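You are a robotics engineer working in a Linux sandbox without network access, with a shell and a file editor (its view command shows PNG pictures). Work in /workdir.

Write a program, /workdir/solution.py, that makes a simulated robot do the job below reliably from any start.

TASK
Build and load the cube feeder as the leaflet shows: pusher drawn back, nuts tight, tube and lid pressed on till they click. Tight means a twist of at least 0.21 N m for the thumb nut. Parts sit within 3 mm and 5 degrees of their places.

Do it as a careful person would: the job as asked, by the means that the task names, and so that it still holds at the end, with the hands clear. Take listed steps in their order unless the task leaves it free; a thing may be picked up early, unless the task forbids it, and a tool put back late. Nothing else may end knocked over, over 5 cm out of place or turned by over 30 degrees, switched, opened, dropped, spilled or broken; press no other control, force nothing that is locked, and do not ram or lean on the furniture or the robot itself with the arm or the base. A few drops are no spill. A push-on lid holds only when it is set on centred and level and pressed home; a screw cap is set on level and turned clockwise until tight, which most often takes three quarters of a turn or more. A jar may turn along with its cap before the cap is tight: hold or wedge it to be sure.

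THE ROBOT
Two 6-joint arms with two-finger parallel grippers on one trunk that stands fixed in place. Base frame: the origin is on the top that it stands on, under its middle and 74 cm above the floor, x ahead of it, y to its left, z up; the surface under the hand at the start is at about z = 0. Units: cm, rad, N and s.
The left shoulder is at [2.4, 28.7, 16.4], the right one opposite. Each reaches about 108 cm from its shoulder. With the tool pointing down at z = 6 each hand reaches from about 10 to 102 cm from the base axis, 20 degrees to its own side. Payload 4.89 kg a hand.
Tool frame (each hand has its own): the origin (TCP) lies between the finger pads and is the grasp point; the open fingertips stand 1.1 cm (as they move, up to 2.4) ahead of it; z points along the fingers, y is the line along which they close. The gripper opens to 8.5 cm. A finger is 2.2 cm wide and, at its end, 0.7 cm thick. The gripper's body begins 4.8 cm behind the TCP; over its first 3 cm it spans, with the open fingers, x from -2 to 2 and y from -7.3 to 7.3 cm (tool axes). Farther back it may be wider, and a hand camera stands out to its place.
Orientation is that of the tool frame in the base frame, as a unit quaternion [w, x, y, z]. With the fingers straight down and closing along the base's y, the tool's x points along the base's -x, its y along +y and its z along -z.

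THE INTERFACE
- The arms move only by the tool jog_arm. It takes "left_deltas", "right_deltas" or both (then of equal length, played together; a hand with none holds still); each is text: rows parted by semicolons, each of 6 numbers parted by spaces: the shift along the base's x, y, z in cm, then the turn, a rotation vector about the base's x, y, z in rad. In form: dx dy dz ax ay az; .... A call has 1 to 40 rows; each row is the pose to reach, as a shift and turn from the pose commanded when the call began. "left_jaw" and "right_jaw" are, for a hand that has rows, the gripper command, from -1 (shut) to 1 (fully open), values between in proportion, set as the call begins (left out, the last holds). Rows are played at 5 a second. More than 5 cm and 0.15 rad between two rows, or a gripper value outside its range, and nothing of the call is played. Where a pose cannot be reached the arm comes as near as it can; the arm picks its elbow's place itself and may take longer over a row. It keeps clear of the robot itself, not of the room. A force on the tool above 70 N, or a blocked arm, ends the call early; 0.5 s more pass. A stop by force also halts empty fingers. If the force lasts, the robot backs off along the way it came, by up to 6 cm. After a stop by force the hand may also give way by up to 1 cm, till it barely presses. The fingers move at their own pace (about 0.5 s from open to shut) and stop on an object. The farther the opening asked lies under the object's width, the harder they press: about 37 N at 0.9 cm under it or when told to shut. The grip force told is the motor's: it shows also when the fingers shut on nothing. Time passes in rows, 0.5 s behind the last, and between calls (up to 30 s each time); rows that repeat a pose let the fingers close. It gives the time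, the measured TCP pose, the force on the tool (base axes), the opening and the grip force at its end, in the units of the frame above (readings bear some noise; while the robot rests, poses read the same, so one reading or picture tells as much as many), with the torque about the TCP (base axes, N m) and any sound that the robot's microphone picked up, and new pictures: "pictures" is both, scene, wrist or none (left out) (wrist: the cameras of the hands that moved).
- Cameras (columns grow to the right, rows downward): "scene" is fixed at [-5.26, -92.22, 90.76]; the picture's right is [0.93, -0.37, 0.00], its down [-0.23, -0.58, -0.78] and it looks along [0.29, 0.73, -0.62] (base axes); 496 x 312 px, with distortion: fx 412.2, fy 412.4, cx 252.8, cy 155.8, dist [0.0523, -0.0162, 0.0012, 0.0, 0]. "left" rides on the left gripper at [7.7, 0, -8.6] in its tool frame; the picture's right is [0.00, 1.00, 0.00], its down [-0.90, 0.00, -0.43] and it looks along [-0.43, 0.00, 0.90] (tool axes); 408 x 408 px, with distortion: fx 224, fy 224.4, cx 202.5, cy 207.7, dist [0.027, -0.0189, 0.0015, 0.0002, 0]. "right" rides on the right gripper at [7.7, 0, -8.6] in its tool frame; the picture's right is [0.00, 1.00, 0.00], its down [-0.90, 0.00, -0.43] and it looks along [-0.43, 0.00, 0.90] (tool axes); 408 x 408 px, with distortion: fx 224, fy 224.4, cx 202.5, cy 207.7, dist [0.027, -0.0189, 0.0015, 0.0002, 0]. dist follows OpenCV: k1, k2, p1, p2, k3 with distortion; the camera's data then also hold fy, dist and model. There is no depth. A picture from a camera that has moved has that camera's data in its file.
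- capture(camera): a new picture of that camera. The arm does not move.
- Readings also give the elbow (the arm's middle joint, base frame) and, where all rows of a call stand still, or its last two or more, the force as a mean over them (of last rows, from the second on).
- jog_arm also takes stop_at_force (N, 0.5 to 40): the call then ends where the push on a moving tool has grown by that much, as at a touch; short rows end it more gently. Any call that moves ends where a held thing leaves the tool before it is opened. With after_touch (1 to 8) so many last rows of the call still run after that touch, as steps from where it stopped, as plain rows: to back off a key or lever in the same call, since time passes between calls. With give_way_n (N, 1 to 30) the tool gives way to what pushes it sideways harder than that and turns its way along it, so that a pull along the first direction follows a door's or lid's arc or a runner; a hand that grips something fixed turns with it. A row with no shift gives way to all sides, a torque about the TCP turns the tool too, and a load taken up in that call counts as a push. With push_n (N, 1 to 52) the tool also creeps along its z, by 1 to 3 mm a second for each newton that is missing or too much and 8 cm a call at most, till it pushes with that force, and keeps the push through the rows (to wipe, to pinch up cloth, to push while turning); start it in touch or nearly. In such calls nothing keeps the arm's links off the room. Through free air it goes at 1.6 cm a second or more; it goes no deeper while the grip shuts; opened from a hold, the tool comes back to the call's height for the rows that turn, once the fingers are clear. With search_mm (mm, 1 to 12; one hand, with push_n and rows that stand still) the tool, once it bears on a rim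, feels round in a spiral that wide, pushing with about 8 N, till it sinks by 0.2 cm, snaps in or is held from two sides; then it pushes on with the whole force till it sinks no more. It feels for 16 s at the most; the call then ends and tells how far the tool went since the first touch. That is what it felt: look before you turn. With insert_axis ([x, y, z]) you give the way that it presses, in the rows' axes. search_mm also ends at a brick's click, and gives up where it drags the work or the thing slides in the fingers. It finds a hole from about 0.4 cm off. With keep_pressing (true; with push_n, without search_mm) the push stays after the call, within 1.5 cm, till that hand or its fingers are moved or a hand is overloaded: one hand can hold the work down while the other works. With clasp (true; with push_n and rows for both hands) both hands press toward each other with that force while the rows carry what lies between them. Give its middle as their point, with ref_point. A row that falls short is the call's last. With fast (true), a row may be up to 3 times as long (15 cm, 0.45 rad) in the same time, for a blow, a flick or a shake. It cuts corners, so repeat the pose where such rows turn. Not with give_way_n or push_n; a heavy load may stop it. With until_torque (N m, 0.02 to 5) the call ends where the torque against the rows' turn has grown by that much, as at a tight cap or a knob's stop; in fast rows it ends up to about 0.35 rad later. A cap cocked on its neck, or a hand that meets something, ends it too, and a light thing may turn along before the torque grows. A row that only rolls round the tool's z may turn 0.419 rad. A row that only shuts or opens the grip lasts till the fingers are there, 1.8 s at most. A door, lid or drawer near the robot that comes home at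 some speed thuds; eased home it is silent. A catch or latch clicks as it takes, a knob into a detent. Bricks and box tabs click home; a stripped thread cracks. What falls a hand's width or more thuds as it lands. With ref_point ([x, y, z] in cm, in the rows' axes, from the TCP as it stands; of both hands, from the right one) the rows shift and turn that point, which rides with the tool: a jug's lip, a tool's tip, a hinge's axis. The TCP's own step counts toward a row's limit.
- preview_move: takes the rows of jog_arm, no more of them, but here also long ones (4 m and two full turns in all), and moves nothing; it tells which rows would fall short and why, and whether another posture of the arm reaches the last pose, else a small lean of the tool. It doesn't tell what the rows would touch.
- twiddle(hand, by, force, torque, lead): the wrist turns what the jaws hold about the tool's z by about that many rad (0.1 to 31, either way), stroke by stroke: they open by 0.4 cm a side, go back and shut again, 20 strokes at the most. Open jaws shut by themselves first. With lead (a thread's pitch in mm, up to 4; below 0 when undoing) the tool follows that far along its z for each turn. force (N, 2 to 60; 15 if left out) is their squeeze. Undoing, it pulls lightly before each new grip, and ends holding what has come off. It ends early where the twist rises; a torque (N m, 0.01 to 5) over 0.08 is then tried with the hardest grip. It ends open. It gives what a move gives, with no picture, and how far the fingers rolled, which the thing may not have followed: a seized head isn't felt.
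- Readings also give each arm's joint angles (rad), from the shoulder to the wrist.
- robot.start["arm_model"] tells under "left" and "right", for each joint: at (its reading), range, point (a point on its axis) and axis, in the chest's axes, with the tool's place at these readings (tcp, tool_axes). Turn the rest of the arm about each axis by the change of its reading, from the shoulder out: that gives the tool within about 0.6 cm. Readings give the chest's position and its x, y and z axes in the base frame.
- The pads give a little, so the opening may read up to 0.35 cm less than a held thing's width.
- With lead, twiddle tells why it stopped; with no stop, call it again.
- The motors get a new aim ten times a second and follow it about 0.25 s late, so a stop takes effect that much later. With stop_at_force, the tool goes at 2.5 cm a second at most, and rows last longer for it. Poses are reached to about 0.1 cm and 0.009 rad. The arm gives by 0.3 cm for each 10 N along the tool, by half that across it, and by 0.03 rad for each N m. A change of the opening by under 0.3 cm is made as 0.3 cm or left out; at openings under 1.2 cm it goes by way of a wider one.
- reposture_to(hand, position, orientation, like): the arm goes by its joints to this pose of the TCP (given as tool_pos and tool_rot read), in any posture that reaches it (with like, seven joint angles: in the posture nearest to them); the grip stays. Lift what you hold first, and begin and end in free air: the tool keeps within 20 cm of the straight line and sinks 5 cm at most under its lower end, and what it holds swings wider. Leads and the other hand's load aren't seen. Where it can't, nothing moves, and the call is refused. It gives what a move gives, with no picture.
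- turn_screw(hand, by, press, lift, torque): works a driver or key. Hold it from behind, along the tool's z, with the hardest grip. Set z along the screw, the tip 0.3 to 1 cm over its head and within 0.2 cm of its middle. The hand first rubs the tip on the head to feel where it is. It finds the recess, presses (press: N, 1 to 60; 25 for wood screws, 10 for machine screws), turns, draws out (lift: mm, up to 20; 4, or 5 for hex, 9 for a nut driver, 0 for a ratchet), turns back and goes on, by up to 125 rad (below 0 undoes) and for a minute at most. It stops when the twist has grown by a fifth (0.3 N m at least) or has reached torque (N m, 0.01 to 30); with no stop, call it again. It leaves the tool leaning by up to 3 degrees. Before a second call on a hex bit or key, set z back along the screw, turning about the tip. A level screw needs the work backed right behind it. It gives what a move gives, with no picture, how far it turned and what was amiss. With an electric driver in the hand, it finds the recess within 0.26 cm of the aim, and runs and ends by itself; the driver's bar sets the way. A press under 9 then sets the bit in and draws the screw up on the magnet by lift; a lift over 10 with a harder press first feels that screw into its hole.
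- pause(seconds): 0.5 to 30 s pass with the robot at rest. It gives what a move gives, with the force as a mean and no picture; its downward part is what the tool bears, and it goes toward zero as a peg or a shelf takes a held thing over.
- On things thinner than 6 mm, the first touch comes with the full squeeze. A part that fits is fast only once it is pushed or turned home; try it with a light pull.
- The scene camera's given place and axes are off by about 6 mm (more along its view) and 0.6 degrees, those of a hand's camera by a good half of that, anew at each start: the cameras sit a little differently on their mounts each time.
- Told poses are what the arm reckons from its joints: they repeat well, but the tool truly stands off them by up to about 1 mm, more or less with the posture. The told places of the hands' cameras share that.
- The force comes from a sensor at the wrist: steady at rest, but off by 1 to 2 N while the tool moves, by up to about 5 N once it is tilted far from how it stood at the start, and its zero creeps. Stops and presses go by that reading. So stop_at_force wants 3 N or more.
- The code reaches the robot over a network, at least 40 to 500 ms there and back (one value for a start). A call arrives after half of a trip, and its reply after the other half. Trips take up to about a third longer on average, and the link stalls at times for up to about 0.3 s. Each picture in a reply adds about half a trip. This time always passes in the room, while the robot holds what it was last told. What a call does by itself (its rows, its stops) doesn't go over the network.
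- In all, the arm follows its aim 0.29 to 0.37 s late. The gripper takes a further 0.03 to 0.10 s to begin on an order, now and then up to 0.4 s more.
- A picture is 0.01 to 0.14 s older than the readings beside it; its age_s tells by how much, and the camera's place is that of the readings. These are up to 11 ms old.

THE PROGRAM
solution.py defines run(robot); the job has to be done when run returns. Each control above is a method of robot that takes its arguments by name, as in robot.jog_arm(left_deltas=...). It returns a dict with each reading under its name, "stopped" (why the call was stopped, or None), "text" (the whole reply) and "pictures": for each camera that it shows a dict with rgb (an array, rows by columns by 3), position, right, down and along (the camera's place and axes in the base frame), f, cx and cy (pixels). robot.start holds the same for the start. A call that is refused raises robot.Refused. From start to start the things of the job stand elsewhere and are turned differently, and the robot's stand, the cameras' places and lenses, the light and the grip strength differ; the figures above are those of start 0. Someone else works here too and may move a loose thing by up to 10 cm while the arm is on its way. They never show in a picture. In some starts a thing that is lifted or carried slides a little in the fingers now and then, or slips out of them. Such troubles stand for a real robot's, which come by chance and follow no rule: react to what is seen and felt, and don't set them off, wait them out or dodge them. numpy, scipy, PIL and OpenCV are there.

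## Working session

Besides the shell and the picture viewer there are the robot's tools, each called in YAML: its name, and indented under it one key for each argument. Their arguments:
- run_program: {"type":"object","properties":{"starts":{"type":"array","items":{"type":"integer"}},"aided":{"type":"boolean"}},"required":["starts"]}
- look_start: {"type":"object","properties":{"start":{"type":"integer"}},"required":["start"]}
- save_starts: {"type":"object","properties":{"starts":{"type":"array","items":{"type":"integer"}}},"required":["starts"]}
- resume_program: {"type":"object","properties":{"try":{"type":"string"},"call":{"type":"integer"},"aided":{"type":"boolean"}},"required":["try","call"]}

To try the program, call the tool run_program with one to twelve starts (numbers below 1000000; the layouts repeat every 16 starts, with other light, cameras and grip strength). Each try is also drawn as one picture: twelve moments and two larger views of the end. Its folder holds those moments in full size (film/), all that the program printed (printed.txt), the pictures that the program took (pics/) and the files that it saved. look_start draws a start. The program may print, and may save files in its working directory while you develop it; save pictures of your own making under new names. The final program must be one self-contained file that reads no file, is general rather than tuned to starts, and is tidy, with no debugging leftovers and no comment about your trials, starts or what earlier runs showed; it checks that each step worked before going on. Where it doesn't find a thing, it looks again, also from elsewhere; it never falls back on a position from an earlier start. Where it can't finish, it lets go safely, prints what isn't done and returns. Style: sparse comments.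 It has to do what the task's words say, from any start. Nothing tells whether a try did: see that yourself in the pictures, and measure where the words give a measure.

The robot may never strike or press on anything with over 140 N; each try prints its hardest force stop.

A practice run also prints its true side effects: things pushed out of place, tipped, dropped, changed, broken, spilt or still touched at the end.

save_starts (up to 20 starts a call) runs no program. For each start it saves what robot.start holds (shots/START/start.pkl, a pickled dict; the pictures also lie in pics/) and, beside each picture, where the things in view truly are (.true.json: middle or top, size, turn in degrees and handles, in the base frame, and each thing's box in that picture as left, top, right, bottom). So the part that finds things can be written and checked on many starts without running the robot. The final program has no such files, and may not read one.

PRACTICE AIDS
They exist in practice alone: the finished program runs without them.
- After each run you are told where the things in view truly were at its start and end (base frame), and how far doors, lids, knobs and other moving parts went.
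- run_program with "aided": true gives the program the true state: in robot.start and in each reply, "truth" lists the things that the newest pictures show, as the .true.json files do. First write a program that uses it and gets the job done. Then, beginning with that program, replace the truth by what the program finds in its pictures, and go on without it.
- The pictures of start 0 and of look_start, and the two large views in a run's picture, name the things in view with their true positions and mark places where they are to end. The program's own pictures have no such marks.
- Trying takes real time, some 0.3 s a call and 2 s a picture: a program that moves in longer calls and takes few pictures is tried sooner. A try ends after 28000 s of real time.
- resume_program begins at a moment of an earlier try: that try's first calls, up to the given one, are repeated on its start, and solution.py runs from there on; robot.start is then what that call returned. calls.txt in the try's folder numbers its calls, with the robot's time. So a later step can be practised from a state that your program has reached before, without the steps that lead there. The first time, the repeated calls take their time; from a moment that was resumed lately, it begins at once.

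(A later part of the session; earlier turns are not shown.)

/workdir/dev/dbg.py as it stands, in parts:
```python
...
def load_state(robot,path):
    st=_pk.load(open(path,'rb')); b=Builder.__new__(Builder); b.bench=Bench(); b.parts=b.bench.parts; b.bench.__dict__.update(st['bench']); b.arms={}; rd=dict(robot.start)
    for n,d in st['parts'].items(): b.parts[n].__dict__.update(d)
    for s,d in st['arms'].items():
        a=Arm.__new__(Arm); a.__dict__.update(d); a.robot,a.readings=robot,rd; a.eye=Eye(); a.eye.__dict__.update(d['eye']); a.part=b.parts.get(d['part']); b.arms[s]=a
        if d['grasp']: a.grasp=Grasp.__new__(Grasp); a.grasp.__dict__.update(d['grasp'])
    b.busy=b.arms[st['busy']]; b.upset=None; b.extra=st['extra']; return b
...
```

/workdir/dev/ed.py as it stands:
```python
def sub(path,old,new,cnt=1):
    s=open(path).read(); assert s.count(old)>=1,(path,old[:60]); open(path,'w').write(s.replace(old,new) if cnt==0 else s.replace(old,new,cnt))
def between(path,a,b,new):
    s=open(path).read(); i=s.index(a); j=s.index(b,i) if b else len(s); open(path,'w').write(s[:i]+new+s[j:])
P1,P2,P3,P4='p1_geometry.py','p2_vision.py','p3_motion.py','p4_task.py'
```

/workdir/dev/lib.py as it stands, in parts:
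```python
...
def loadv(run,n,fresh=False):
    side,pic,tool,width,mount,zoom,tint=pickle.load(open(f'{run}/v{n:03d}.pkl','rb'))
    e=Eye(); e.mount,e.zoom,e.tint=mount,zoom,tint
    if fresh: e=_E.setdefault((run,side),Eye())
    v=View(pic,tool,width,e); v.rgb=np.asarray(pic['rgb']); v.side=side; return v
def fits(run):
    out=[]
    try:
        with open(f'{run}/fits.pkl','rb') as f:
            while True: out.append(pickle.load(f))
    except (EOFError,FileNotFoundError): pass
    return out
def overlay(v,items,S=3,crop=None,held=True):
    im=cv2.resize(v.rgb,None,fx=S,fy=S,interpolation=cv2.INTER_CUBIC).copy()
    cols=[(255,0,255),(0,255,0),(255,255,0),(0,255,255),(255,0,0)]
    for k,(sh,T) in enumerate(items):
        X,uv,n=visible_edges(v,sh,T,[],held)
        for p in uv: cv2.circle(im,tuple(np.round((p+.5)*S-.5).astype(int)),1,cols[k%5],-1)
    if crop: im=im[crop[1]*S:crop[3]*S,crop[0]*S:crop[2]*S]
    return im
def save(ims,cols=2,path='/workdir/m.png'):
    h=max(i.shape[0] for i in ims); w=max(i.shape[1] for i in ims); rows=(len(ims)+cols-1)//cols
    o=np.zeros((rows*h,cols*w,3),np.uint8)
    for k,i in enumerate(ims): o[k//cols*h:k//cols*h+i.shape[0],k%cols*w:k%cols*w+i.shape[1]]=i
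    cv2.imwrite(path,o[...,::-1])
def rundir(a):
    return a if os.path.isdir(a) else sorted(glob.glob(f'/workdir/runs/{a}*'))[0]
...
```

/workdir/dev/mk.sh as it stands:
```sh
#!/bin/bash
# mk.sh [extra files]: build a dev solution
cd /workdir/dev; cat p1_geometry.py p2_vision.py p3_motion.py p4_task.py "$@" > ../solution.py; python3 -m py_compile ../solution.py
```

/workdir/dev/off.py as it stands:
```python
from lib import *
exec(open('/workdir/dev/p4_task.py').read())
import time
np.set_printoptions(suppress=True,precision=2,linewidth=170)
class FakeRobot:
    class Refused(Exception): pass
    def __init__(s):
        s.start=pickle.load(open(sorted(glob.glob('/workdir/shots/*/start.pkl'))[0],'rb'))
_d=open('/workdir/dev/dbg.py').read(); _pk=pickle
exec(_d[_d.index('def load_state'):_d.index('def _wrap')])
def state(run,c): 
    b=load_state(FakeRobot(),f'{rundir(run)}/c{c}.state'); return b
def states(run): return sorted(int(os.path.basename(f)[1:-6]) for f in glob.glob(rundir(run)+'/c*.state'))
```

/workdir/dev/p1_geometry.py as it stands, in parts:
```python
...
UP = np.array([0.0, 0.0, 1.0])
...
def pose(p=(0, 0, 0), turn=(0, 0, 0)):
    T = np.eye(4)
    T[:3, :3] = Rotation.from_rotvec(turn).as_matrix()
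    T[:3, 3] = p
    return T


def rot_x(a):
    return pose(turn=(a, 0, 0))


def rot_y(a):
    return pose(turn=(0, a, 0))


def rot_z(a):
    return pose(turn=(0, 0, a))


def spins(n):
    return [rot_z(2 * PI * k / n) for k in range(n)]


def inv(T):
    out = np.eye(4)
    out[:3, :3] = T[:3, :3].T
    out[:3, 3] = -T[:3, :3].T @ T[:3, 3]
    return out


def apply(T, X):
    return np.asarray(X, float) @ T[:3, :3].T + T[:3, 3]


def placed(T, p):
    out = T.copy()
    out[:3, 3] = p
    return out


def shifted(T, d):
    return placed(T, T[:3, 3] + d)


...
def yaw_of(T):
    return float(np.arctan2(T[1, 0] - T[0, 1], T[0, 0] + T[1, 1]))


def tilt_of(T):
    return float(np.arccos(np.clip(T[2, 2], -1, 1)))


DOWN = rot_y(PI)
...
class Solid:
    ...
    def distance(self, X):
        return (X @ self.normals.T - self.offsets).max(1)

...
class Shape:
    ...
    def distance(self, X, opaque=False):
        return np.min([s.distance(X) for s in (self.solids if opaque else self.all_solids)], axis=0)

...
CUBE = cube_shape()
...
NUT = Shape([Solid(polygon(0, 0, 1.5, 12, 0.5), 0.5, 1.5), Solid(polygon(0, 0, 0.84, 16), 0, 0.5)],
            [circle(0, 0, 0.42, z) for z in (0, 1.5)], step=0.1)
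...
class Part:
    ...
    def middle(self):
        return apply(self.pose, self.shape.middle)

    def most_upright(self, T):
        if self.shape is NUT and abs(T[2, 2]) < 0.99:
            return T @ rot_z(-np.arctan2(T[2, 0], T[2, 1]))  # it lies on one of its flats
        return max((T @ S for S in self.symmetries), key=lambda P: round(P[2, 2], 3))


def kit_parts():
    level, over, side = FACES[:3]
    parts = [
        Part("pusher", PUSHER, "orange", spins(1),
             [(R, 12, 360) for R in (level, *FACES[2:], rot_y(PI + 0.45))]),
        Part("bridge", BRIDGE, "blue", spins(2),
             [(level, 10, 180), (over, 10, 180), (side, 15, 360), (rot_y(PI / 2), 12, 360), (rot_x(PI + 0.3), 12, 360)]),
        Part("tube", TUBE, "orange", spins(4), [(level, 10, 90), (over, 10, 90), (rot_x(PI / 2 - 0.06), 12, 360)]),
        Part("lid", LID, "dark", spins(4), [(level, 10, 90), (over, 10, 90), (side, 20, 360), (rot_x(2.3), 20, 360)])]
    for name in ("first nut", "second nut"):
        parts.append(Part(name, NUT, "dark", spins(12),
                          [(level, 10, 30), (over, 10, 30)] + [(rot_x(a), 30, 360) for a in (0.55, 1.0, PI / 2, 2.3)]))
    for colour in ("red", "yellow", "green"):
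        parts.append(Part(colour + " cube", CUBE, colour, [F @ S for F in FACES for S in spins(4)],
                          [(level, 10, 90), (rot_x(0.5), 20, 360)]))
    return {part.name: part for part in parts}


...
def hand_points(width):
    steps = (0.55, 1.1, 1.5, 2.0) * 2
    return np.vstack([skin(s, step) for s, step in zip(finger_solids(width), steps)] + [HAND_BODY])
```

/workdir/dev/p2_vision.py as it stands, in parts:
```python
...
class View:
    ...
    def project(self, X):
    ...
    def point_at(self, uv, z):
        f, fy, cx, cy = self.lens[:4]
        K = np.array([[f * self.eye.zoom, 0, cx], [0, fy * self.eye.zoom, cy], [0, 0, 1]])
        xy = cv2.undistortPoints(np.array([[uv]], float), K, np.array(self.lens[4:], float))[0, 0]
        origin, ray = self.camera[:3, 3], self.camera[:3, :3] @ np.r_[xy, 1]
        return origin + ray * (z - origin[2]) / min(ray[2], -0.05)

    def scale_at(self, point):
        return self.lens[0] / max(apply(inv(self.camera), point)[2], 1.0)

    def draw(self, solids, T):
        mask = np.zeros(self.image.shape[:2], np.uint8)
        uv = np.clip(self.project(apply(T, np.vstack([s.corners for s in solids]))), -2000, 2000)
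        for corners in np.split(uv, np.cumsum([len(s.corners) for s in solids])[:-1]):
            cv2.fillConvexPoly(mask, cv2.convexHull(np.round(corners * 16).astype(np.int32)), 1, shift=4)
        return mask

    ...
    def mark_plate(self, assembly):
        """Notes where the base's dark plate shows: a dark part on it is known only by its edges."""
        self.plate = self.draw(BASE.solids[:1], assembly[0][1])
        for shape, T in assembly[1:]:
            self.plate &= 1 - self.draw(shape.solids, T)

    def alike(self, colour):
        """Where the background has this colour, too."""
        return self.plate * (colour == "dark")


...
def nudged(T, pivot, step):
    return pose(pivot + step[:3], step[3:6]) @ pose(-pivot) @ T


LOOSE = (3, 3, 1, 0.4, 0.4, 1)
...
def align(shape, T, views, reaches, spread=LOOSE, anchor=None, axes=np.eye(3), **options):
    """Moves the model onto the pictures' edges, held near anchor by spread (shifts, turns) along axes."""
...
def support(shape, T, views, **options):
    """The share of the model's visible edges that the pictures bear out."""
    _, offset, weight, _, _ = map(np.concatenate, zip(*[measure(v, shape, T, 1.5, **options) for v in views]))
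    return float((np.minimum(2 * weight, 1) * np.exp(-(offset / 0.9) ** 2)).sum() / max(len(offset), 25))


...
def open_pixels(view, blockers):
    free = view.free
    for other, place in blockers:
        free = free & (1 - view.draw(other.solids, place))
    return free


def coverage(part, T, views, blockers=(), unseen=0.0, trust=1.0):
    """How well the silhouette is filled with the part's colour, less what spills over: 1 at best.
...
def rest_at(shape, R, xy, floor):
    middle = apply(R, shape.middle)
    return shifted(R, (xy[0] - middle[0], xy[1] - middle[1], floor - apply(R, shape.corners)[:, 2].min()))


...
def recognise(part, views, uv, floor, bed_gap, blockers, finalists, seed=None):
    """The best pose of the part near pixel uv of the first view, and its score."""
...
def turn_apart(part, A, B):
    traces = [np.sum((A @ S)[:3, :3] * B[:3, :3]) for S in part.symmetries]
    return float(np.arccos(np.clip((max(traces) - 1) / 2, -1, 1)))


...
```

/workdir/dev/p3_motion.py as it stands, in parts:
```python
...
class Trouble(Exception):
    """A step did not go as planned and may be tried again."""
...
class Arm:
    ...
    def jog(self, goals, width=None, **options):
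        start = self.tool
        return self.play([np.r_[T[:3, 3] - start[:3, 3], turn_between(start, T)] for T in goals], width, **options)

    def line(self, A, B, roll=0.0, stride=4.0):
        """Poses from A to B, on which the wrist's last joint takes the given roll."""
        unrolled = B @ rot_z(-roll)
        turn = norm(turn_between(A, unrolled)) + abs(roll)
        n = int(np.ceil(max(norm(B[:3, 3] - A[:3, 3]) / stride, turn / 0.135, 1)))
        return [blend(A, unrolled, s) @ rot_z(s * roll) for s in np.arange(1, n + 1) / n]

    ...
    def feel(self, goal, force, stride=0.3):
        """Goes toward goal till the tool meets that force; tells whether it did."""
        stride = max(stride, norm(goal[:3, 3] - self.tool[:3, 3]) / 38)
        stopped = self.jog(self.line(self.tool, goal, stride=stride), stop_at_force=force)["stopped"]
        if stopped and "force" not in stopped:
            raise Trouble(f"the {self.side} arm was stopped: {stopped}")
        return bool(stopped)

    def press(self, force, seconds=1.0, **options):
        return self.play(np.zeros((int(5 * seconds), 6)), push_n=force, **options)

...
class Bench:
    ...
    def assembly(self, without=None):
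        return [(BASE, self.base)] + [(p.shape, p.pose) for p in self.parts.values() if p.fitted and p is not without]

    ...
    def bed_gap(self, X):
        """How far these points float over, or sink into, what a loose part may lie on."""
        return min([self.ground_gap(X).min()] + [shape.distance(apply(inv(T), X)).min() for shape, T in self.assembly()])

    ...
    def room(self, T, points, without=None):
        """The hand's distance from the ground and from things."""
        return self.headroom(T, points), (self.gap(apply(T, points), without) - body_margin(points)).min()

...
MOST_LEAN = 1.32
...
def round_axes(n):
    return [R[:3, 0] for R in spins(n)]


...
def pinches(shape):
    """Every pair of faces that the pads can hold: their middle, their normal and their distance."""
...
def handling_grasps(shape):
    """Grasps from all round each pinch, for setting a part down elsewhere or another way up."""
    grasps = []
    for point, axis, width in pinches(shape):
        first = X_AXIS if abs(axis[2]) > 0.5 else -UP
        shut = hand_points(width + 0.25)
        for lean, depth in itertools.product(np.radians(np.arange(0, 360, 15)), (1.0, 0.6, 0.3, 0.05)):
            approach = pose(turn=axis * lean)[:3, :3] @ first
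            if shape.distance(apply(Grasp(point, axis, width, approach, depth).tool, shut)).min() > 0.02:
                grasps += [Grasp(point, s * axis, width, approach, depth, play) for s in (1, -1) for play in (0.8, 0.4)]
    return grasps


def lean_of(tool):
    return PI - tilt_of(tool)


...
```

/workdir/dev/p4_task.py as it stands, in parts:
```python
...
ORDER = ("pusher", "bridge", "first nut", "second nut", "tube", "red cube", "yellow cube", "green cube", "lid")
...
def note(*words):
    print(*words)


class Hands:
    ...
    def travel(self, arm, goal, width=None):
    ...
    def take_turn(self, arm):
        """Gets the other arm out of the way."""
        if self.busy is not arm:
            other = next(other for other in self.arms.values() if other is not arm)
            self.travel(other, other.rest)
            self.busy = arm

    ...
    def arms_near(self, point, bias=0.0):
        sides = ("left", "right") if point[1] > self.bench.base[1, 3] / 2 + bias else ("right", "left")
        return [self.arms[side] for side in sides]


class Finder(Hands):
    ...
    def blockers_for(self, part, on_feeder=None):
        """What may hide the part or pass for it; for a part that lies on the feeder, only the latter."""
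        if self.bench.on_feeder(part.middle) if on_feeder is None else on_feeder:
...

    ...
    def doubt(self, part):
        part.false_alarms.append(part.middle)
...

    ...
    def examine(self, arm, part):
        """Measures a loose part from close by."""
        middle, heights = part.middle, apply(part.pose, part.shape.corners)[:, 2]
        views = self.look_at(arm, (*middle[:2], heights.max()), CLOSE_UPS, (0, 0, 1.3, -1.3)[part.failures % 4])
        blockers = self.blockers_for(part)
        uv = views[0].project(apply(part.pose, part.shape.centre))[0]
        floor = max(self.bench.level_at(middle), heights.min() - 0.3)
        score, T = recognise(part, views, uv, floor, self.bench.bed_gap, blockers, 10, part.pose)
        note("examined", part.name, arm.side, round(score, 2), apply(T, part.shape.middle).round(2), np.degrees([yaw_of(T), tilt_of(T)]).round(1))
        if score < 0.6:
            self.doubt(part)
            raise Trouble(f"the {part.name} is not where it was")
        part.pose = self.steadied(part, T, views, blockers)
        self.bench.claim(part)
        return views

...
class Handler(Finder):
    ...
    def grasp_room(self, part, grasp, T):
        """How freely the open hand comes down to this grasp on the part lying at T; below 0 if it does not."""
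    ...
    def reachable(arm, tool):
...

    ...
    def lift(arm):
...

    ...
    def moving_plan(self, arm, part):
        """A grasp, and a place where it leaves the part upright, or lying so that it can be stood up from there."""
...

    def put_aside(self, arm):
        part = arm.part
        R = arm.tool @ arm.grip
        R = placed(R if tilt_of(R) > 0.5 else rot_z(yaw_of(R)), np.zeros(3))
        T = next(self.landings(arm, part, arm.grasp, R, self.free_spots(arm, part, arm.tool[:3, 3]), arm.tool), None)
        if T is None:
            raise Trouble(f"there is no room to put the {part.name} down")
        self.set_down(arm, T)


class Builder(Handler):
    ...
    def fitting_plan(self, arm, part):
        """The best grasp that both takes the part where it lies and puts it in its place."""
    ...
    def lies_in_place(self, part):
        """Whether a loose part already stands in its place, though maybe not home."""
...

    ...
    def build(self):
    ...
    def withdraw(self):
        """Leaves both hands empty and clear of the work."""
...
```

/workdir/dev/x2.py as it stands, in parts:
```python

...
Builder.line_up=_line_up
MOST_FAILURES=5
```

```bash
cd /workdir/runs; awk '/c24[6-9] /,/c314 /' 027_start0/log.txt | grep -v " base \|tracked" | cut -c1-170 | head -36; echo; awk '/c327 /,/c340 /' 027_start12/log.txt | cut -c1-170; echo;  awk '/c375 /,/c392 /' 027_start2/log.txt | cut -c1-170
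```

```text
[c246 v68 632s] TROUBLE test drop second nut [-5.1 -6.5  6.5]
[c252 v70 644s] sighted second nut False [(0.77, [26.4, 5.1, 1.4], 1), (0.77, [26.4, 5.1, 1.4], 1)]
[c258 v73 655s] examined second nut left 0.78 [26.42  5.11  1.54] [-33.8   0.7]
[c260 v74 659s] above second nut 0.73 [-0.01 -0.01 -0.  ] lean 0 depth 0.4 w 2.9
[c263 v74 666s] gripped second nut 2.87 36.6 [ 0.1 -0.4  1.6]
[c266 v75 672s] in hand second nut (0.66, [-0.0, 0.04, -0.09], 0) (0.62, [-0.19, 0.04, 0.16], -1)
[c268 v75 677s] lowered [ 0.02 -0.02 -0.24] [-1.   0.2  4.2]
[c269 v75 681s] started [ 0.01 -0.02  0.42] [-1.1  0.2  3. ]
[c271 v75 691s] stroke [-0.02  0.03 -0.05] [-0.3 -0.2  0.8] -0.01 2.51 5.8 5.8
[c272 v75 693s] TROUBLE the second nut is not on its stud
[c278 v77 710s] sighted second nut False []
[c282 v79 716s] sighted second nut True [(0.6, [37.5, -2.1, 5.1], 17), (0.57, [37.5, -2.1, 4.9], 12)]
[c292 v83 759s] sighted second nut False [(0.2, [12.8, 40.6, 1.3], 58)]
[c296 v85 767s] sighted second nut True [(0.76, [33.4, -1.8, 6.5], 179), (0.76, [33.4, -1.8, 6.5], 179)]
[c303 v88 815s] examined second nut left 0.77 [33.31 -2.    6.06] [29.2  0.7]
[c305 v89 820s] above second nut 0.65 [-0.02  0.01 -0.  ] lean 0 depth 0.4 w 2.9
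[c308 v89 827s] gripped second nut 2.87 36.9 [-0.1 -0.5  1.8]
[c309 v89 829s] lowered [ 0.   -0.02 -0.33] [-0.4 -0.7  0.9]
[c310 v89 832s] started [0.07 0.02 0.28] [-0.2 -0.5  3.1]
[c312 v89 842s] stroke [-0.09 -0.03 -0.  ] [ 0.  -0.7  1.4] 0.0 2.51 5.7 5.7
[c313 v89 844s] TROUBLE the second nut is not on its stud
[c319 v91 861s] sighted second nut False []
[c323 v93 867s] sighted second nut True [(0.73, [33.5, -1.8, 6.5], 179), (0.6, [37.4, -2.1, 4.9], 9)]
[c330 v96 909s] examined second nut left 0.8 [33.38 -1.96  6.01] [119.8   1.1]
[c332 v97 914s] above second nut 0.67 [ 0.01 -0.02  0.  ] lean 0 depth 0.4 w 2.9
[c335 v97 920s] gripped second nut 2.87 36.7 [-0.8 -0.4  2. ]
[c336 v97 922s] lowered [ 0.02  0.   -0.28] [-0.1 -1.   1.1]
[c337 v97 926s] started [-0.01  0.04  0.25] [-1.   0.2  1.7]
[c339 v97 936s] stroke [ 0.07 -0.02 -0.02] [ 0.  -0.8  1.1] -0.0 2.9 5.8 5.8
[c341 v97 946s] stroke [-0.05 -0.    0.04] [ 0.  -0.8  1.2] 0.02 2.44 5.8 11.5
[c342 v97 947s] TROUBLE the second nut is not on its stud
[c348 v99 965s] sighted second nut False []
[c352 v101 971s] sighted second nut True [(0.58, [37.5, -1.9, 4.9], 34), (0.58, [37.5, -1.9, 4.9], 35)]
[c362 v105 1014s] sighted second nut False [(0.32, [13.0, 42.3, 1.4], 33)]
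[c366 v107 1022s] sighted second nut True [(0.75, [33.5, -1.8, 6.5], 179), (0.55, [37.4, -2.0, 5.0], 3)]
[c373 v110 1071s] examined second nut left 0.75 [33.4  -1.94  6.03] [120.2   0.9]

[c327 v84 584s] base 0.83 [-0.03  -0.001  0.   ] 0.04
[c327 v84 584s] confirm yellow cube -0.0 7.9
[c327 v84 584s] TROUBLE the yellow cube is not in the tube
[c332 v86 590s] sighted yellow cube False [(0.79, [40.1, -6.8, 3.7], 9), (0.79, [40.1, -6.8, 3.7], 9)]
[c334 v87 593s] base 0.76 [0.006 0.032 0.   ] -0.22
[c338 v89 599s] examined yellow cube right 0.72 [40.07 -6.96  3.94] [-120.6    8.1]
[c338 v89 599s] TROUBLE the yellow cube lies where it cannot be taken
[c343 v91 607s] sighted yellow cube False [(0.72, [40.2, -7.0, 3.7], 10)]
[c345 v92 610s] base 0.79 [-0.022 -0.027  0.   ] 0.03
[c349 v94 620s] examined yellow cube right 0.75 [40.13 -6.9   3.54] [-121.     0.3]
[c349 v94 620s] TROUBLE the yellow cube lies where it cannot be taken
[c354 v96 631s] sighted yellow cube False [(0.6, [40.2, -7.1, 3.7], 10)]
[c358 v98 635s] sighted yellow cube True [(0.5, [40.4, -7.1, 3.5], 15), (0.49, [40.4, -7.1, 3.5], 15)]
[c368 v102 657s] sighted yellow cube False [(0.55, [40.2, -6.8, 3.8], 13), (0.55, [40.2, -6.8, 3.8], 13)]
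[c372 v104 665s] sighted yellow cube True [(0.54, [40.0, -6.9, 3.6], 4), (0.54, [40.0, -6.9, 3.6], 4)]
[c382 v108 688s] sighted yellow cube False [(0.56, [39.9, -7.0, 4.0], 1), (0.56, [39.9, -7.0, 4.0], 3)]
[c384 v109 693s] base 0.77 [0.022 0.008 0.   ] 0.04
[c388 v111 698s] examined yellow cube right 0.77 [40.24 -6.99  3.47] [57.8  6.1]
[c388 v111 698s] TROUBLE the yellow cube lies where it cannot be taken
[c393 v113 705s] sighted yellow cube False [(0.5, [40.2, -7.0, 3.7], 7)]
[c397 v115 709s] sighted yellow cube True [(0.39, [40.4, -7.0, 3.6], 15), (0.39, [40.4, -7.0, 3.6], 15)]
[c407 v119 731s] sighted yellow cube False [(0.45, [40.0, -7.2, 3.8], 6), (0.44, [24.0, 37.3, 2.3], 24)]
[c411 v121 740s] sighted yellow cube True [(0.44, [40.0, -6.9, 3.5], 3), (0.44, [40.0, -6.9, 3.5], 3)]
[c421 v125 763s] sighted yellow cube False [(0.48, [40.1, -7.1, 4.0], 5), (0.48, [40.1, -7.1, 4.0], 6)]
[c425 v127 770s] sighted yellow cube True [(0.39, [40.0, -7.2, 3.5], 16), (0.39, [40.0, -7.2, 3.5], 16)]
[c435 v131 794s] sighted yellow cube False [(0.44, [40.1, -6.8, 3.8], 8), (0.42, [40.1, -7.0, 3.7], 5)]
[c437 v132 800s] base 0.79 [-0.023  0.014  0.   ] 0.0
[c441 v134 805s] examined yellow cube right 0.8 [40.29 -7.01  3.52] [-121.9    9.9]
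[c441 v134 805s] TROUBLE the yellow cube lies where it cannot be taken

[c375 v94 766s] base 0.84 [ 0.016 -0.043  0.   ] -0.28
[c375 v94 766s] confirm red cube 0.62 9.3
[c375 v94 766s] TROUBLE the red cube is not in the tube
[c380 v96 771s] sighted red cube False [(0.43, [33.6, -2.7, 4.5], 27), (0.27, [32.2, -3.5, 3.9], 21)]
[c384 v98 776s] sighted red cube True [(0.77, [29.9, -5.5, 13.2], 52), (0.77, [29.9, -5.5, 13.2], 52)]
[c386 v99 783s] base 0.84 [ 0.009 -0.03   0.   ] 0.05
[c390 v101 789s] examined red cube right 0.77 [29.88 -5.49 13.16] [139.5  52.9]
[c390 v101 789s] TROUBLE the red cube lies where it cannot be taken
[c395 v103 798s] sighted red cube False [(0.28, [33.7, -2.4, 3.6], 41), (0.18, [33.4, -2.1, 3.1], 33)]
[c399 v105 803s] sighted red cube True [(0.67, [29.9, -5.5, 13.1], 51), (0.67, [29.9, -5.5, 13.1], 51)]
[c409 v109 826s] sighted red cube False [(0.35, [32.7, 32.5, 1.9], 11), (0.33, [29.8, 32.6, 1.3], 14)]
[c413 v111 833s] sighted red cube True [(0.67, [29.9, -5.5, 13.2], 51), (0.67, [29.9, -5.5, 13.2], 52)]
[c415 v112 841s] base 0.85 [-0.004 -0.018  0.   ] -0.04
[c419 v114 847s] examined red cube right 0.76 [29.87 -5.52 13.19] [-41.3  51.3]
[c419 v114 847s] TROUBLE the red cube lies where it cannot be taken
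[c424 v116 854s] sighted red cube False [(0.24, [33.3, -2.1, 3.2], 28), (0.24, [33.4, -2.2, 3.2], 31)]
[c428 v118 859s] sighted red cube True [(0.57, [29.9, -5.5, 13.2], 52), (0.57, [29.9, -5.5, 13.2], 52)]
[c438 v122 882s] sighted red cube False [(0.33, [32.7, 32.4, 1.9], 12), (0.32, [29.3, 32.5, 1.8], 12)]
[c442 v124 889s] sighted red cube True [(0.56, [29.9, -5.5, 13.2], 51), (0.56, [29.9, -5.5, 13.2], 51)]
[c452 v128 914s] sighted red cube False [(0.3, [29.5, 32.6, 2.0], 16), (0.3, [33.3, 33.0, 1.2], 14)]
[c456 v130 922s] sighted red cube True [(0.59, [29.9, -5.5, 13.2], 52), (0.59, [29.9, -5.5, 13.2], 52)]
[c458 v131 930s] base 0.83 [-0.01   0.012  0.   ] -0.02
[c462 v133 935s] examined red cube right 0.77 [29.89 -5.52 13.15] [138.4  51.6]
[c462 v133 935s] TROUBLE the red cube lies where it cannot be taken
```

```bash
cd /workdir/dev; cat > t1.py <<'E'
from off import *
ims=[]
for run,ns,pt,sh in (('027_start0',(72,73),(26.4,5.1,1.9),NUT),('027_start12',(88,89,93,94),(40,-7,3.5),CUBE),('027_start2',(100,101),(29.9,-5.5,13.1),CUBE)):
    R=rundir(run); F=fits(R)
    for n in ns:
        v=loadv(R,n); u=v.project(pt)[0].astype(int); h=60; u=np.clip(u,h,408-h)
        f=[(s,T) for nm,T,vs,s in F if n in vs and globals()[nm] is sh and len(vs)==2]
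        ims.append(overlay(v,[(sh,max(f,key=lambda x:x[0])[1])] if n%2 else [],3,(u[0]-h,u[1]-h,u[0]+h,u[1]+h)))
save(ims,4)
E
python3 t1.py
```

```text
(no output)
```

View /workdir/m.png

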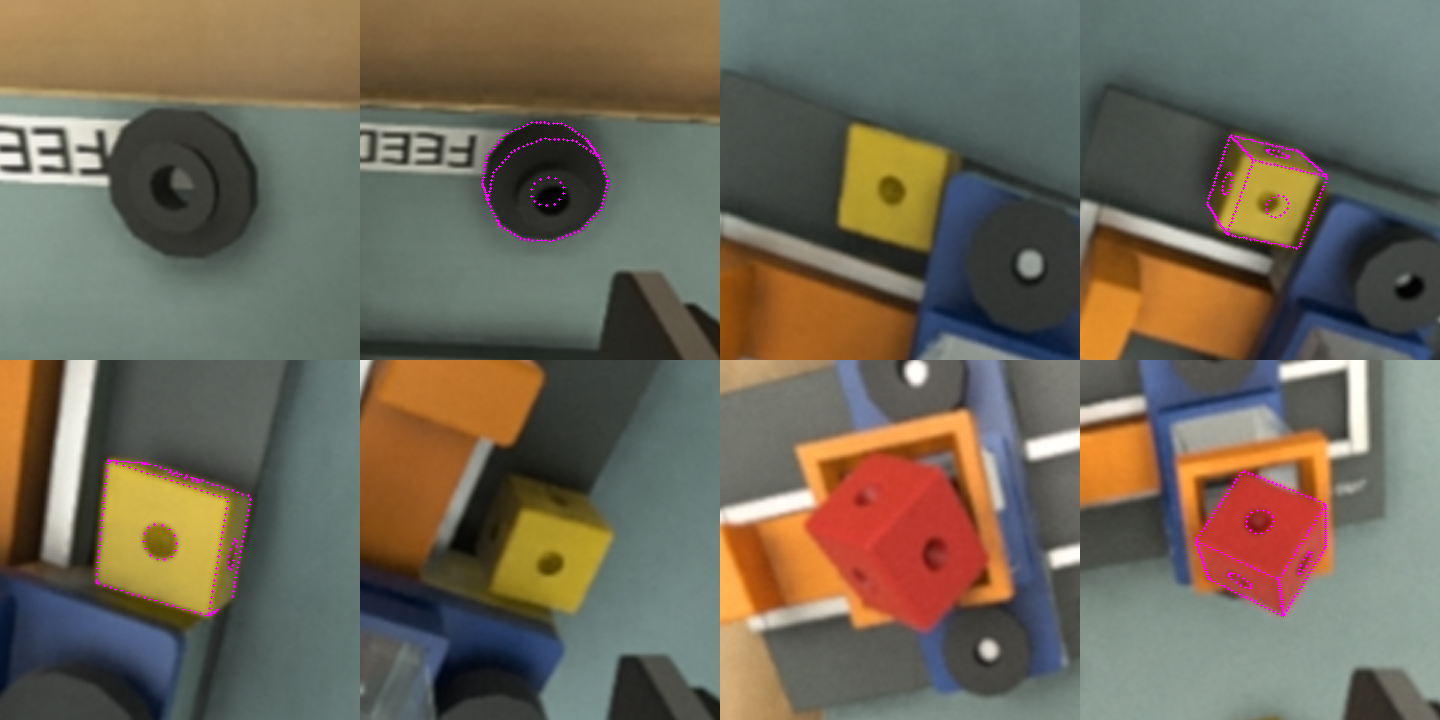

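```bash
cd /workdir/dev; python3 - <<'E'
from ed import *
between(P2,'''def recognise(''','''def turn_apart''','''def recognise(part, views, uv, floor, bed_gap, blockers, finalists, seed=None):
    """The best pose of the part near pixel uv of the first view, and its score."""
    shape, poses, results = part.shape, [], []

    def rated(T, reaches, spread=LOOSE):
        T = part.most_upright(align(shape, T, views, reaches, spread, blockers=blockers))
        gap, edges = bed_gap(apply(T, shape.hull)), support(shape, T, views, blockers=blockers)
        play = 0.1 + 1.5 / views[0].scale_at(T[:3, 3])
        afloat = max(0, 0.15 * (gap - play - 0.15), -0.6 * (gap + play))
        return (coverage(part, T, views, blockers, trust=edges) + edges) / 2 - afloat - 0.02 * tilt_of(T), T

    for R in part.rests:
        T = rest_at(shape, R, (0, 0), floor)
        centre = apply(T, shape.centre)
        poses.append(shifted(T, views[0].point_at(uv, centre[2]) - centre))
    unknown = views[0].alike(part.colour) & open_pixels(views[0], blockers)
    camouflaged = (views[0].draw(shape.solids, poses[0]) & unknown).sum() > 10
    px = np.clip(0.6 * views[0].scale_at(poses[0][:3, 3]), 4, 10)
    for method in (by_colour, by_edges) if camouflaged else (by_colour,):
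        starts = [] if seed is None else [seed]
        for T in method(part, poses, views, blockers):
            if len(starts) < finalists and all(turn_apart(part, T, S) > 0.3 for S in starts):
                starts.append(T)
        for T in starts:
            if method is by_edges or finalists > 3:
                results.append(rated(T, (4, 3, 2.5, 2, 1.5, 1.2)))
            if method is by_colour:
                T = align(shape, T, views, (px, px, 0.7 * px, 0.5 * px, 2.5), colour=part.colour, blockers=blockers)
                results.append(rated(T, (2.5, 2, 1.5, 1.2)))
    best = max(results, key=lambda r: r[0], default=(0.0, poses[0]))
    if 0.05 < np.sin(tilt_of(best[1])) < 0.3:
        T = best[1]
        axis = np.cross(T[:3, 2], np.sign(T[2, 2]) * UP)
        T = nudged(T, apply(T, shape.middle), np.r_[0, 0, 0, axis])
        for start in (T, shifted(T, -bed_gap(apply(T, shape.hull)) * UP)):
            best = max(best, rated(start, (5, 4, 3, 2, 1.5, 1.2), (3, 3, 0.3, 0.002, 0.002, 1)), key=lambda r: r[0])
    return best


''')
E
cat > t1.py <<'E'
from off import *
for run,c,name,nss,pt in (('027_start0',258,'second nut',((72,73),),(26.4,5.1,1.9)),('027_start0',300,'second nut',((87,88),(95,96)),(33.4,-1.9,6.5)),('027_start12',338,'yellow cube',((88,89),(93,94),(110,111),(133,134)),(40,-7,3.5)),('027_start2',390,'red cube',((100,101),),(29.9,-5.5,13.1))):
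    R=rundir(run); b=state(run,max(x for x in states(run) if x<c)); part=b.parts[name]; part.fitted=False
    for ns in nss:
        V=[loadv(R,n) for n in ns]
        for v in V: v.mark_plate(b.bench.assembly())
        part.pose=shifted(rot_z(0.3),np.array(pt)-part.shape.middle); t=time.time()
        s,T=recognise(part,V,V[0].project(pt)[0],pt[2]-part.shape.middle[2]-0.2,b.bench.bed_gap,b.blockers_for(part),10,part.pose)
        print(run,ns,round(s,2),apply(T,part.shape.middle),np.degrees([yaw_of(T),tilt_of(T)]),round(time.time()-t,1))
    part.pose=T
    if 'cube' in name:
        for arm in b.arms.values():
            print(arm.side,b.fitting_plan(arm,part),b.moving_plan(arm,part) is not None)
        rooms=sorted(((b.grasp_room(part,g,T),round(np.degrees(lean_of(T@g.tool))),g.depth,g.play) for g in handling_grasps(CUBE) if lean_of(T@g.tool)<MOST_LEAN),reverse=True)
        print(np.array(rooms[:6]), apply(inv(b.bench.base),part.middle))
E
python3 t1.py
```

```text
027_start0 (72, 73) 0.74 [26.43  5.11  2.03] [-127.25  179.85] 1.3
027_start0 (87, 88) 0.73 [33.31 -2.01  6.56] [-39.51 179.25] 0.8
027_start0 (95, 96) 0.75 [33.39 -1.96  6.5 ] [-26.53 179.3 ] 0.7
027_start12 (88, 89) 0.75 [40.11 -6.9   3.5 ] [58.68  0.25] 0.5
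027_start12 (93, 94) 0.75 [40.13 -6.91  3.54] [-120.92    0.34] 0.5
027_start12 (110, 111) 0.77 [40.24 -7.    3.47] [-122.29    6.07] 0.6
027_start12 (133, 134) 0.8 [40.29 -7.01  3.51] [58.11  9.75] 0.5
left None False
right None False
[[-0.42 20.    0.3   0.4 ]
 [-0.42 20.    0.3   0.4 ]
 [-0.47 20.    0.05  0.4 ]
 [-0.47 20.    0.05  0.4 ]
 [-0.52  5.    0.6   0.4 ]
 [-0.52  5.    0.3   0.8 ]] [-2.96  4.32  2.31]
027_start2 (100, 101) 0.54 [29.9  -5.46 13.11] [63.52 41.37] 0.5
left None True
right None True
[[ 0.27  7.    0.05  0.4 ]
 [ 0.27  7.    0.05  0.4 ]
 [ 0.26  7.    0.05  0.8 ]
 [ 0.26  7.    0.05  0.8 ]
 [ 0.17 13.    0.05  0.4 ]
 [ 0.17 13.    0.05  0.4 ]] [ 1.09 -0.36 11.91]
```

```bash
cd /workdir/dev; python3 - <<'E'
from ed import *
sub(P3,'''[shape.distance(apply(inv(T), X)).min() for shape, T in self.assembly()])''','''[shape.distance(apply(inv(T), X), True).min() for shape, T in self.assembly()])''')
sub(P3,'''        for lean, depth in itertools.product(np.radians(np.arange(0, 360, 15)), (1.0, 0.6, 0.3, 0.05)):
''','''        for lean, depth in itertools.product(np.radians(np.arange(0, 360, 15)), depths):
''')
sub(P3,'''    grasps = []
    for point, axis, width in pinches(shape):''','''    grasps, depths = [], (0.6, 0.3, 0.05, -0.45) if shape is CUBE else (1.0, 0.6, 0.3, 0.05)
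    for point, axis, width in pinches(shape):''')
sub(P4,'''    def put_aside(self''','''    def drags(self, part):
        """Arms, poses with the shut fingertips on the part's top, and shifts that bring it into the open."""
        bench, hull, points = self.bench, apply(part.pose, part.shape.hull), hand_points(0)
        top = np.r_[hull[hull[:, 2] > hull[:, 2].max() - 0.3, :2].mean(0), hull[:, 2].max()]
        ways = [3 * way for way in round_axes(16)
                if all(bench.gap(hull + s * way + 0.3 * UP, part).min() > -0.15 for s in (0.7, 1.5, 3))]
        ways.sort(key=lambda way: -bench.gap(hull + way + 1.5 * UP, part).mean())
        for lean, way, heading, roll in itertools.product((0, 0.3, 0.6, 0.85), ways[:4], spins(12), spins(4)):
            R = heading @ rot_y(lean) @ DOWN @ roll
            tips = apply(R, points)
            tool = placed(R, top + 0.1 * way - tips[tips[:, 2] < tips[:, 2].min() + 0.05].mean(0))
            poses = (shifted(tool, -0.2 * UP), shifted(tool, way - 0.2 * UP), shifted(tool, 2 * UP))
            if all(min(bench.room(T, points, part)) > 0.15 for T in poses):
                for arm in self.arms_near(top):
                    if all(self.reachable(arm, T) for T in poses):
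                        yield arm, tool, way

    def dislodge(self, part):
        """Drags a part that no grasp fits away from what is in the way."""
        for arm, tool, way in itertools.islice(self.drags(part), 1):
            self.take_turn(arm)
            self.travel(arm, shifted(tool, 2 * UP), 0)
            if arm.feel(shifted(tool, -0.6 * UP), 3, 0.25):
                arm.press(3.5, 0.6)
                arm.jog(arm.line(arm.tool, shifted(arm.tool, way), stride=0.3), push_n=3.5)
            note("dragged", part.name, way.round(1), (arm.tool[:3, 3] - tool[:3, 3]).round(2), arm.force, round(np.degrees(lean_of(tool))))
            self.lift(arm)

    def put_aside(self''')
sub(P4,'''        self.doubt(part)
        raise Trouble(f"the {part.name} lies where''','''        if not self.lies_in_place(part):
            self.dislodge(part)
        self.doubt(part)
        raise Trouble(f"the {part.name} lies where''')
E
cat >> t1.py <<'E'
        t=time.time(); d=next(b.drags(part),None); print(d and (d[0].side,np.degrees(lean_of(d[1])),d[2],apply(inv(b.bench.base),d[1][:3,3])),time.time()-t)
E
python3 t1.py | tail -18; sed -n '/def seat_cube/,/def over_nut/p' p4_task.py >/dev/null; ls ../runs/027_start12/*.state | tail -22 | xargs -n1 basename | tr '\n' ' '; ls ../runs/027_start2/*.state | xargs -n1 basename | tr '\n' ' '
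```

```text
right None False
[[-0.42 20.    0.3   0.4 ]
 [-0.42 20.    0.3   0.4 ]
 [-0.47 20.    0.05  0.4 ]
 [-0.47 20.    0.05  0.4 ]
 [-0.52  5.    0.6   0.4 ]
 [-0.52  5.    0.3   0.8 ]] [-2.96  4.32  2.31]
('right', np.float64(17.188733853924763), array([ 1.15, -2.77,  0.  ]), array([-3.61,  4.46,  6.17])) 0.311251163482666
027_start2 (100, 101) 0.54 [29.9  -5.46 13.11] [63.52 41.37] 0.6
left None True
right None True
[[ 0.73  7.   -0.45  0.4 ]
 [ 0.73  7.   -0.45  0.4 ]
 [ 0.72  7.   -0.45  0.8 ]
 [ 0.72  7.   -0.45  0.8 ]
 [ 0.58 13.   -0.45  0.4 ]
 [ 0.58 13.   -0.45  0.4 ]] [ 1.09 -0.36 11.91]
('right', np.float64(0.0), array([1.15, 2.77, 0.  ]), array([ 1.11, -0.17, 16.07])) 0.02258753776550293
c307.state c31.state c321.state c323.state c327.state c328.state c338.state c339.state c349.state c350.state c388.state c389.state c43.state c441.state c50.state c55.state c59.state c74.state c76.state c92.state c93.state c95.state c115.state c130.state c135.state c140.state c144.state c156.state c159.state c173.state c194.state c198.state c213.state c215.state c237.state c252.state c257.state c269.state c281.state c285.state c300.state c302.state c31.state c319.state c335.state c338.state c345.state c349.state c353.state c368.state c370.state c371.state c375.state c376.state c390.state c391.state c419.state c420.state c45.state c462.state c47.state c64.state c72.state c78.state c82.state c97.state c99.state 
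```

```bash
cd /workdir/dev; python3 - <<'E'
from ed import *
sub(P1,'''[(level, 10, 90), (rot_x(0.5), 20, 360)]))''','''[(level, 10, 90), (rot_x(0.5), 20, 360), (pose(turn=(0.675, 0.675, 0)), 20, 120)]))''')
E
python3 t1.py | grep 027_start2; cat > x3.py <<'E'

MOST_FAILURES=6
def run(robot):
    import glob
    t=robot.start['time']
    path=min(CANDS,key=lambda c:abs(c[0]-t))[1]
    b=load_state(robot,'/workdir/runs/'+path); b.take_stock=lambda:None
    for p in b.parts.values(): p.failures=0
    b.build(); print([n for n in ORDER if not b.parts[n].done], b.upset); b.withdraw()
E
echo "CANDS=[(586,'027_start12/c328.state'),(768,'027_start2/c376.state'),(634,'027_start0/c248.state')]" > x4.py; ls ../runs/027_start0/c24*.state; ./mk.sh dbg.py x3.py x4.py; sed -n '328p' ../runs/027_start12/calls.txt | cut -c1-100; sed -n '376p' ../runs/027_start2/calls.txt | cut -c1-100;  sed -n '248p' ../runs/027_start0/calls.txt | cut -c1-100
```

```text
027_start2 (100, 101) 0.77 [29.89 -5.49 13.18] [49.6  52.78] 0.5
../runs/027_start0/c246.state
../runs/027_start0/c248.state
328 586.5 s jog_arm
376 767.6 s jog_arm
248 636.0 s jog_arm
```

resume_program:
  try: "027_start12"
  call: 328

```text
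start 12: the program ran to its end; ended at 766 s after 116 calls; force stops 0; side effects: none; picture: runs/028_start12/film.png
truly, at the start (base frame, cm): feeder base middle [40.2, -2.0, 3.8], turned 146.0 degrees; pusher middle [45.3, 22.2, 3.7], turned 123.0 degrees; bridge plate middle [27.1, 27.7, 2.1], turned -118.0 degrees; test cube middle [20.1, -12.8, 1.3], turned -139.0 degrees; test cube middle [41.7, -20.0, 2.5], turned 111.0 degrees; test cube middle [24.7, -3.9, 2.5], turned -77.0 degrees; thumb nut middle [26.9, 7.8, 2.0], turned 13.0 degrees; thumb nut middle [44.9, 13.7, 2.0], turned -167.0 degrees; cube tube middle [47.3, -15.5, 4.5], turned 160.0 degrees; tube lid middle [35.6, -26.0, 2.5], turned 18.0 degrees; feeder leaflet middle [62.4, 0.7, 13.3], turned -89.0 degrees; blue plug middle [54.2, 37.7, 0.7], turned -15.0 degrees; blue plug middle [50.8, 37.7, 0.7], turned -176.0 degrees; green plug middle [47.2, 37.7, 0.7], turned -5.0 degrees; green plug middle [43.8, 37.7, 0.7], turned -64.0 degrees; white plug middle [40.2, 37.7, 0.7], turned -5.0 degrees
truly, at the end (base frame, cm): feeder base middle [40.2, -1.9, 3.8], turned 146.0 degrees; pusher middle [43.4, -4.0, 4.7], turned 146.0 degrees; bridge plate middle [39.2, -1.3, 5.8], turned -34.0 degrees; test cube middle [39.3, -1.4, 3.5], turned 127.0 degrees; test cube middle [39.1, -1.2, 5.9], turned 55.0 degrees; test cube middle [39.2, -1.2, 8.4], turned -125.0 degrees; thumb nut middle [36.9, -4.5, 6.4], turned -49.0 degrees; thumb nut middle [41.4, 2.1, 6.4], turned 161.0 degrees; cube tube middle [39.2, -1.3, 9.0], turned 145.0 degrees; tube lid middle [39.2, -1.3, 12.8], turned -35.0 degrees; green t-shirt middle [34.0, -54.3, 2.5], its own corners (two of the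 hem, then the upper outer ends) [[37.8, -55.8, 0.2], [33.7, -50.9, 3.9], [31.8, -43.6, 1.8], [39.2, -64.8, 0.1]], the middle of its top edge [22.1, -49.0, 0.5], 23% lying open; white plug middle [40.2, 37.7, 0.7], turned -5.0 degrees; white plug middle [36.8, 37.7, 0.7], turned -64.0 degrees; green plug middle [43.8, 37.7, 0.7], turned -64.0 degrees; white lead middle [38.5, 49.4, 0.2]; green lead middle [45.5, 49.4, 0.2]
[c15] the yellow cube lies where it cannot be taken
[] None
```

resume_program:
  try: "027_start2"
  call: 376

```text
start 2: the program ran to its end; ended at 1019 s after 157 calls; force stops 0; side effects: none; picture: runs/029_start2/film.png
truly, at the start (base frame, cm): feeder base middle [28.7, -5.6, 3.8], turned 26.0 degrees; pusher middle [44.4, 22.1, 3.7], turned -37.0 degrees; bridge plate middle [26.4, 18.2, 2.1], turned 23.0 degrees; test cube middle [47.9, -30.5, 2.5], turned -106.0 degrees; test cube middle [38.4, -20.5, 2.5], turned -61.0 degrees; test cube middle [40.7, -28.7, 2.5], turned 106.0 degrees; thumb nut middle [40.7, 15.1, 2.0], turned -73.0 degrees; thumb nut middle [34.8, 12.5, 2.0], turned -64.0 degrees; cube tube middle [46.8, -8.3, 4.5], turned -3.0 degrees; tube lid middle [23.5, -19.5, 2.2], turned 138.0 degrees; blue plug middle [50.8, 32.7, 0.7], turned -176.0 degrees; blue plug middle [54.2, 32.7, 0.7], turned -15.0 degrees; green plug middle [47.2, 32.7, 0.7], turned -5.0 degrees; green plug middle [43.7, 32.7, 0.7], turned -64.0 degrees; white plug middle [40.2, 32.7, 0.7], turned -5.0 degrees; white plug middle [36.7, 32.7, 0.7], turned -64.0 degrees
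truly, at the end (base frame, cm): feeder base middle [28.7, -5.6, 3.8], turned 27.0 degrees; pusher middle [25.3, -7.4, 4.7], turned 27.0 degrees; bridge plate middle [29.8, -5.1, 5.8], turned 27.0 degrees; test cube middle [30.0, -5.0, 3.5], turned 168.0 degrees; test cube middle [29.6, -5.0, 5.9], turned -64.0 degrees; test cube middle [29.8, -5.0, 8.4], turned 114.0 degrees; thumb nut middle [31.6, -8.6, 6.4], turned 9.0 degrees; thumb nut middle [28.0, -1.5, 6.4], turned -134.0 degrees; cube tube middle [29.8, -5.1, 9.0], turned 116.0 degrees; tube lid middle [29.8, -5.1, 12.8], turned -154.0 degrees; white lead middle [38.5, 44.5, 0.2]; green lead middle [45.5, 44.5, 0.2]; red lead middle [31.5, 44.5, 0.2]; white plug middle [40.2, 32.7, 0.7], turned -5.0 degrees; white plug middle [36.7, 32.7, 0.7], turned -64.0 degrees; green plug middle [43.7, 32.7, 0.7], turned -64.0 degrees
[c60] the red cube had bounced toward the outlet
[] None
```

```bash
cd /workdir/dev; grep -h dragged ../runs/028*/log.txt; sed -i 's/MOST_FAILURES=5/MOST_FAILURES=7/' x2.py; ./mk.sh dbg.py x2.py
```

```text
[c14 v4 613s] dragged yellow cube [-0. -3.  0.] [ 0.02 -2.87 -0.21] [-1.2 -0.5  4.4] 17
```

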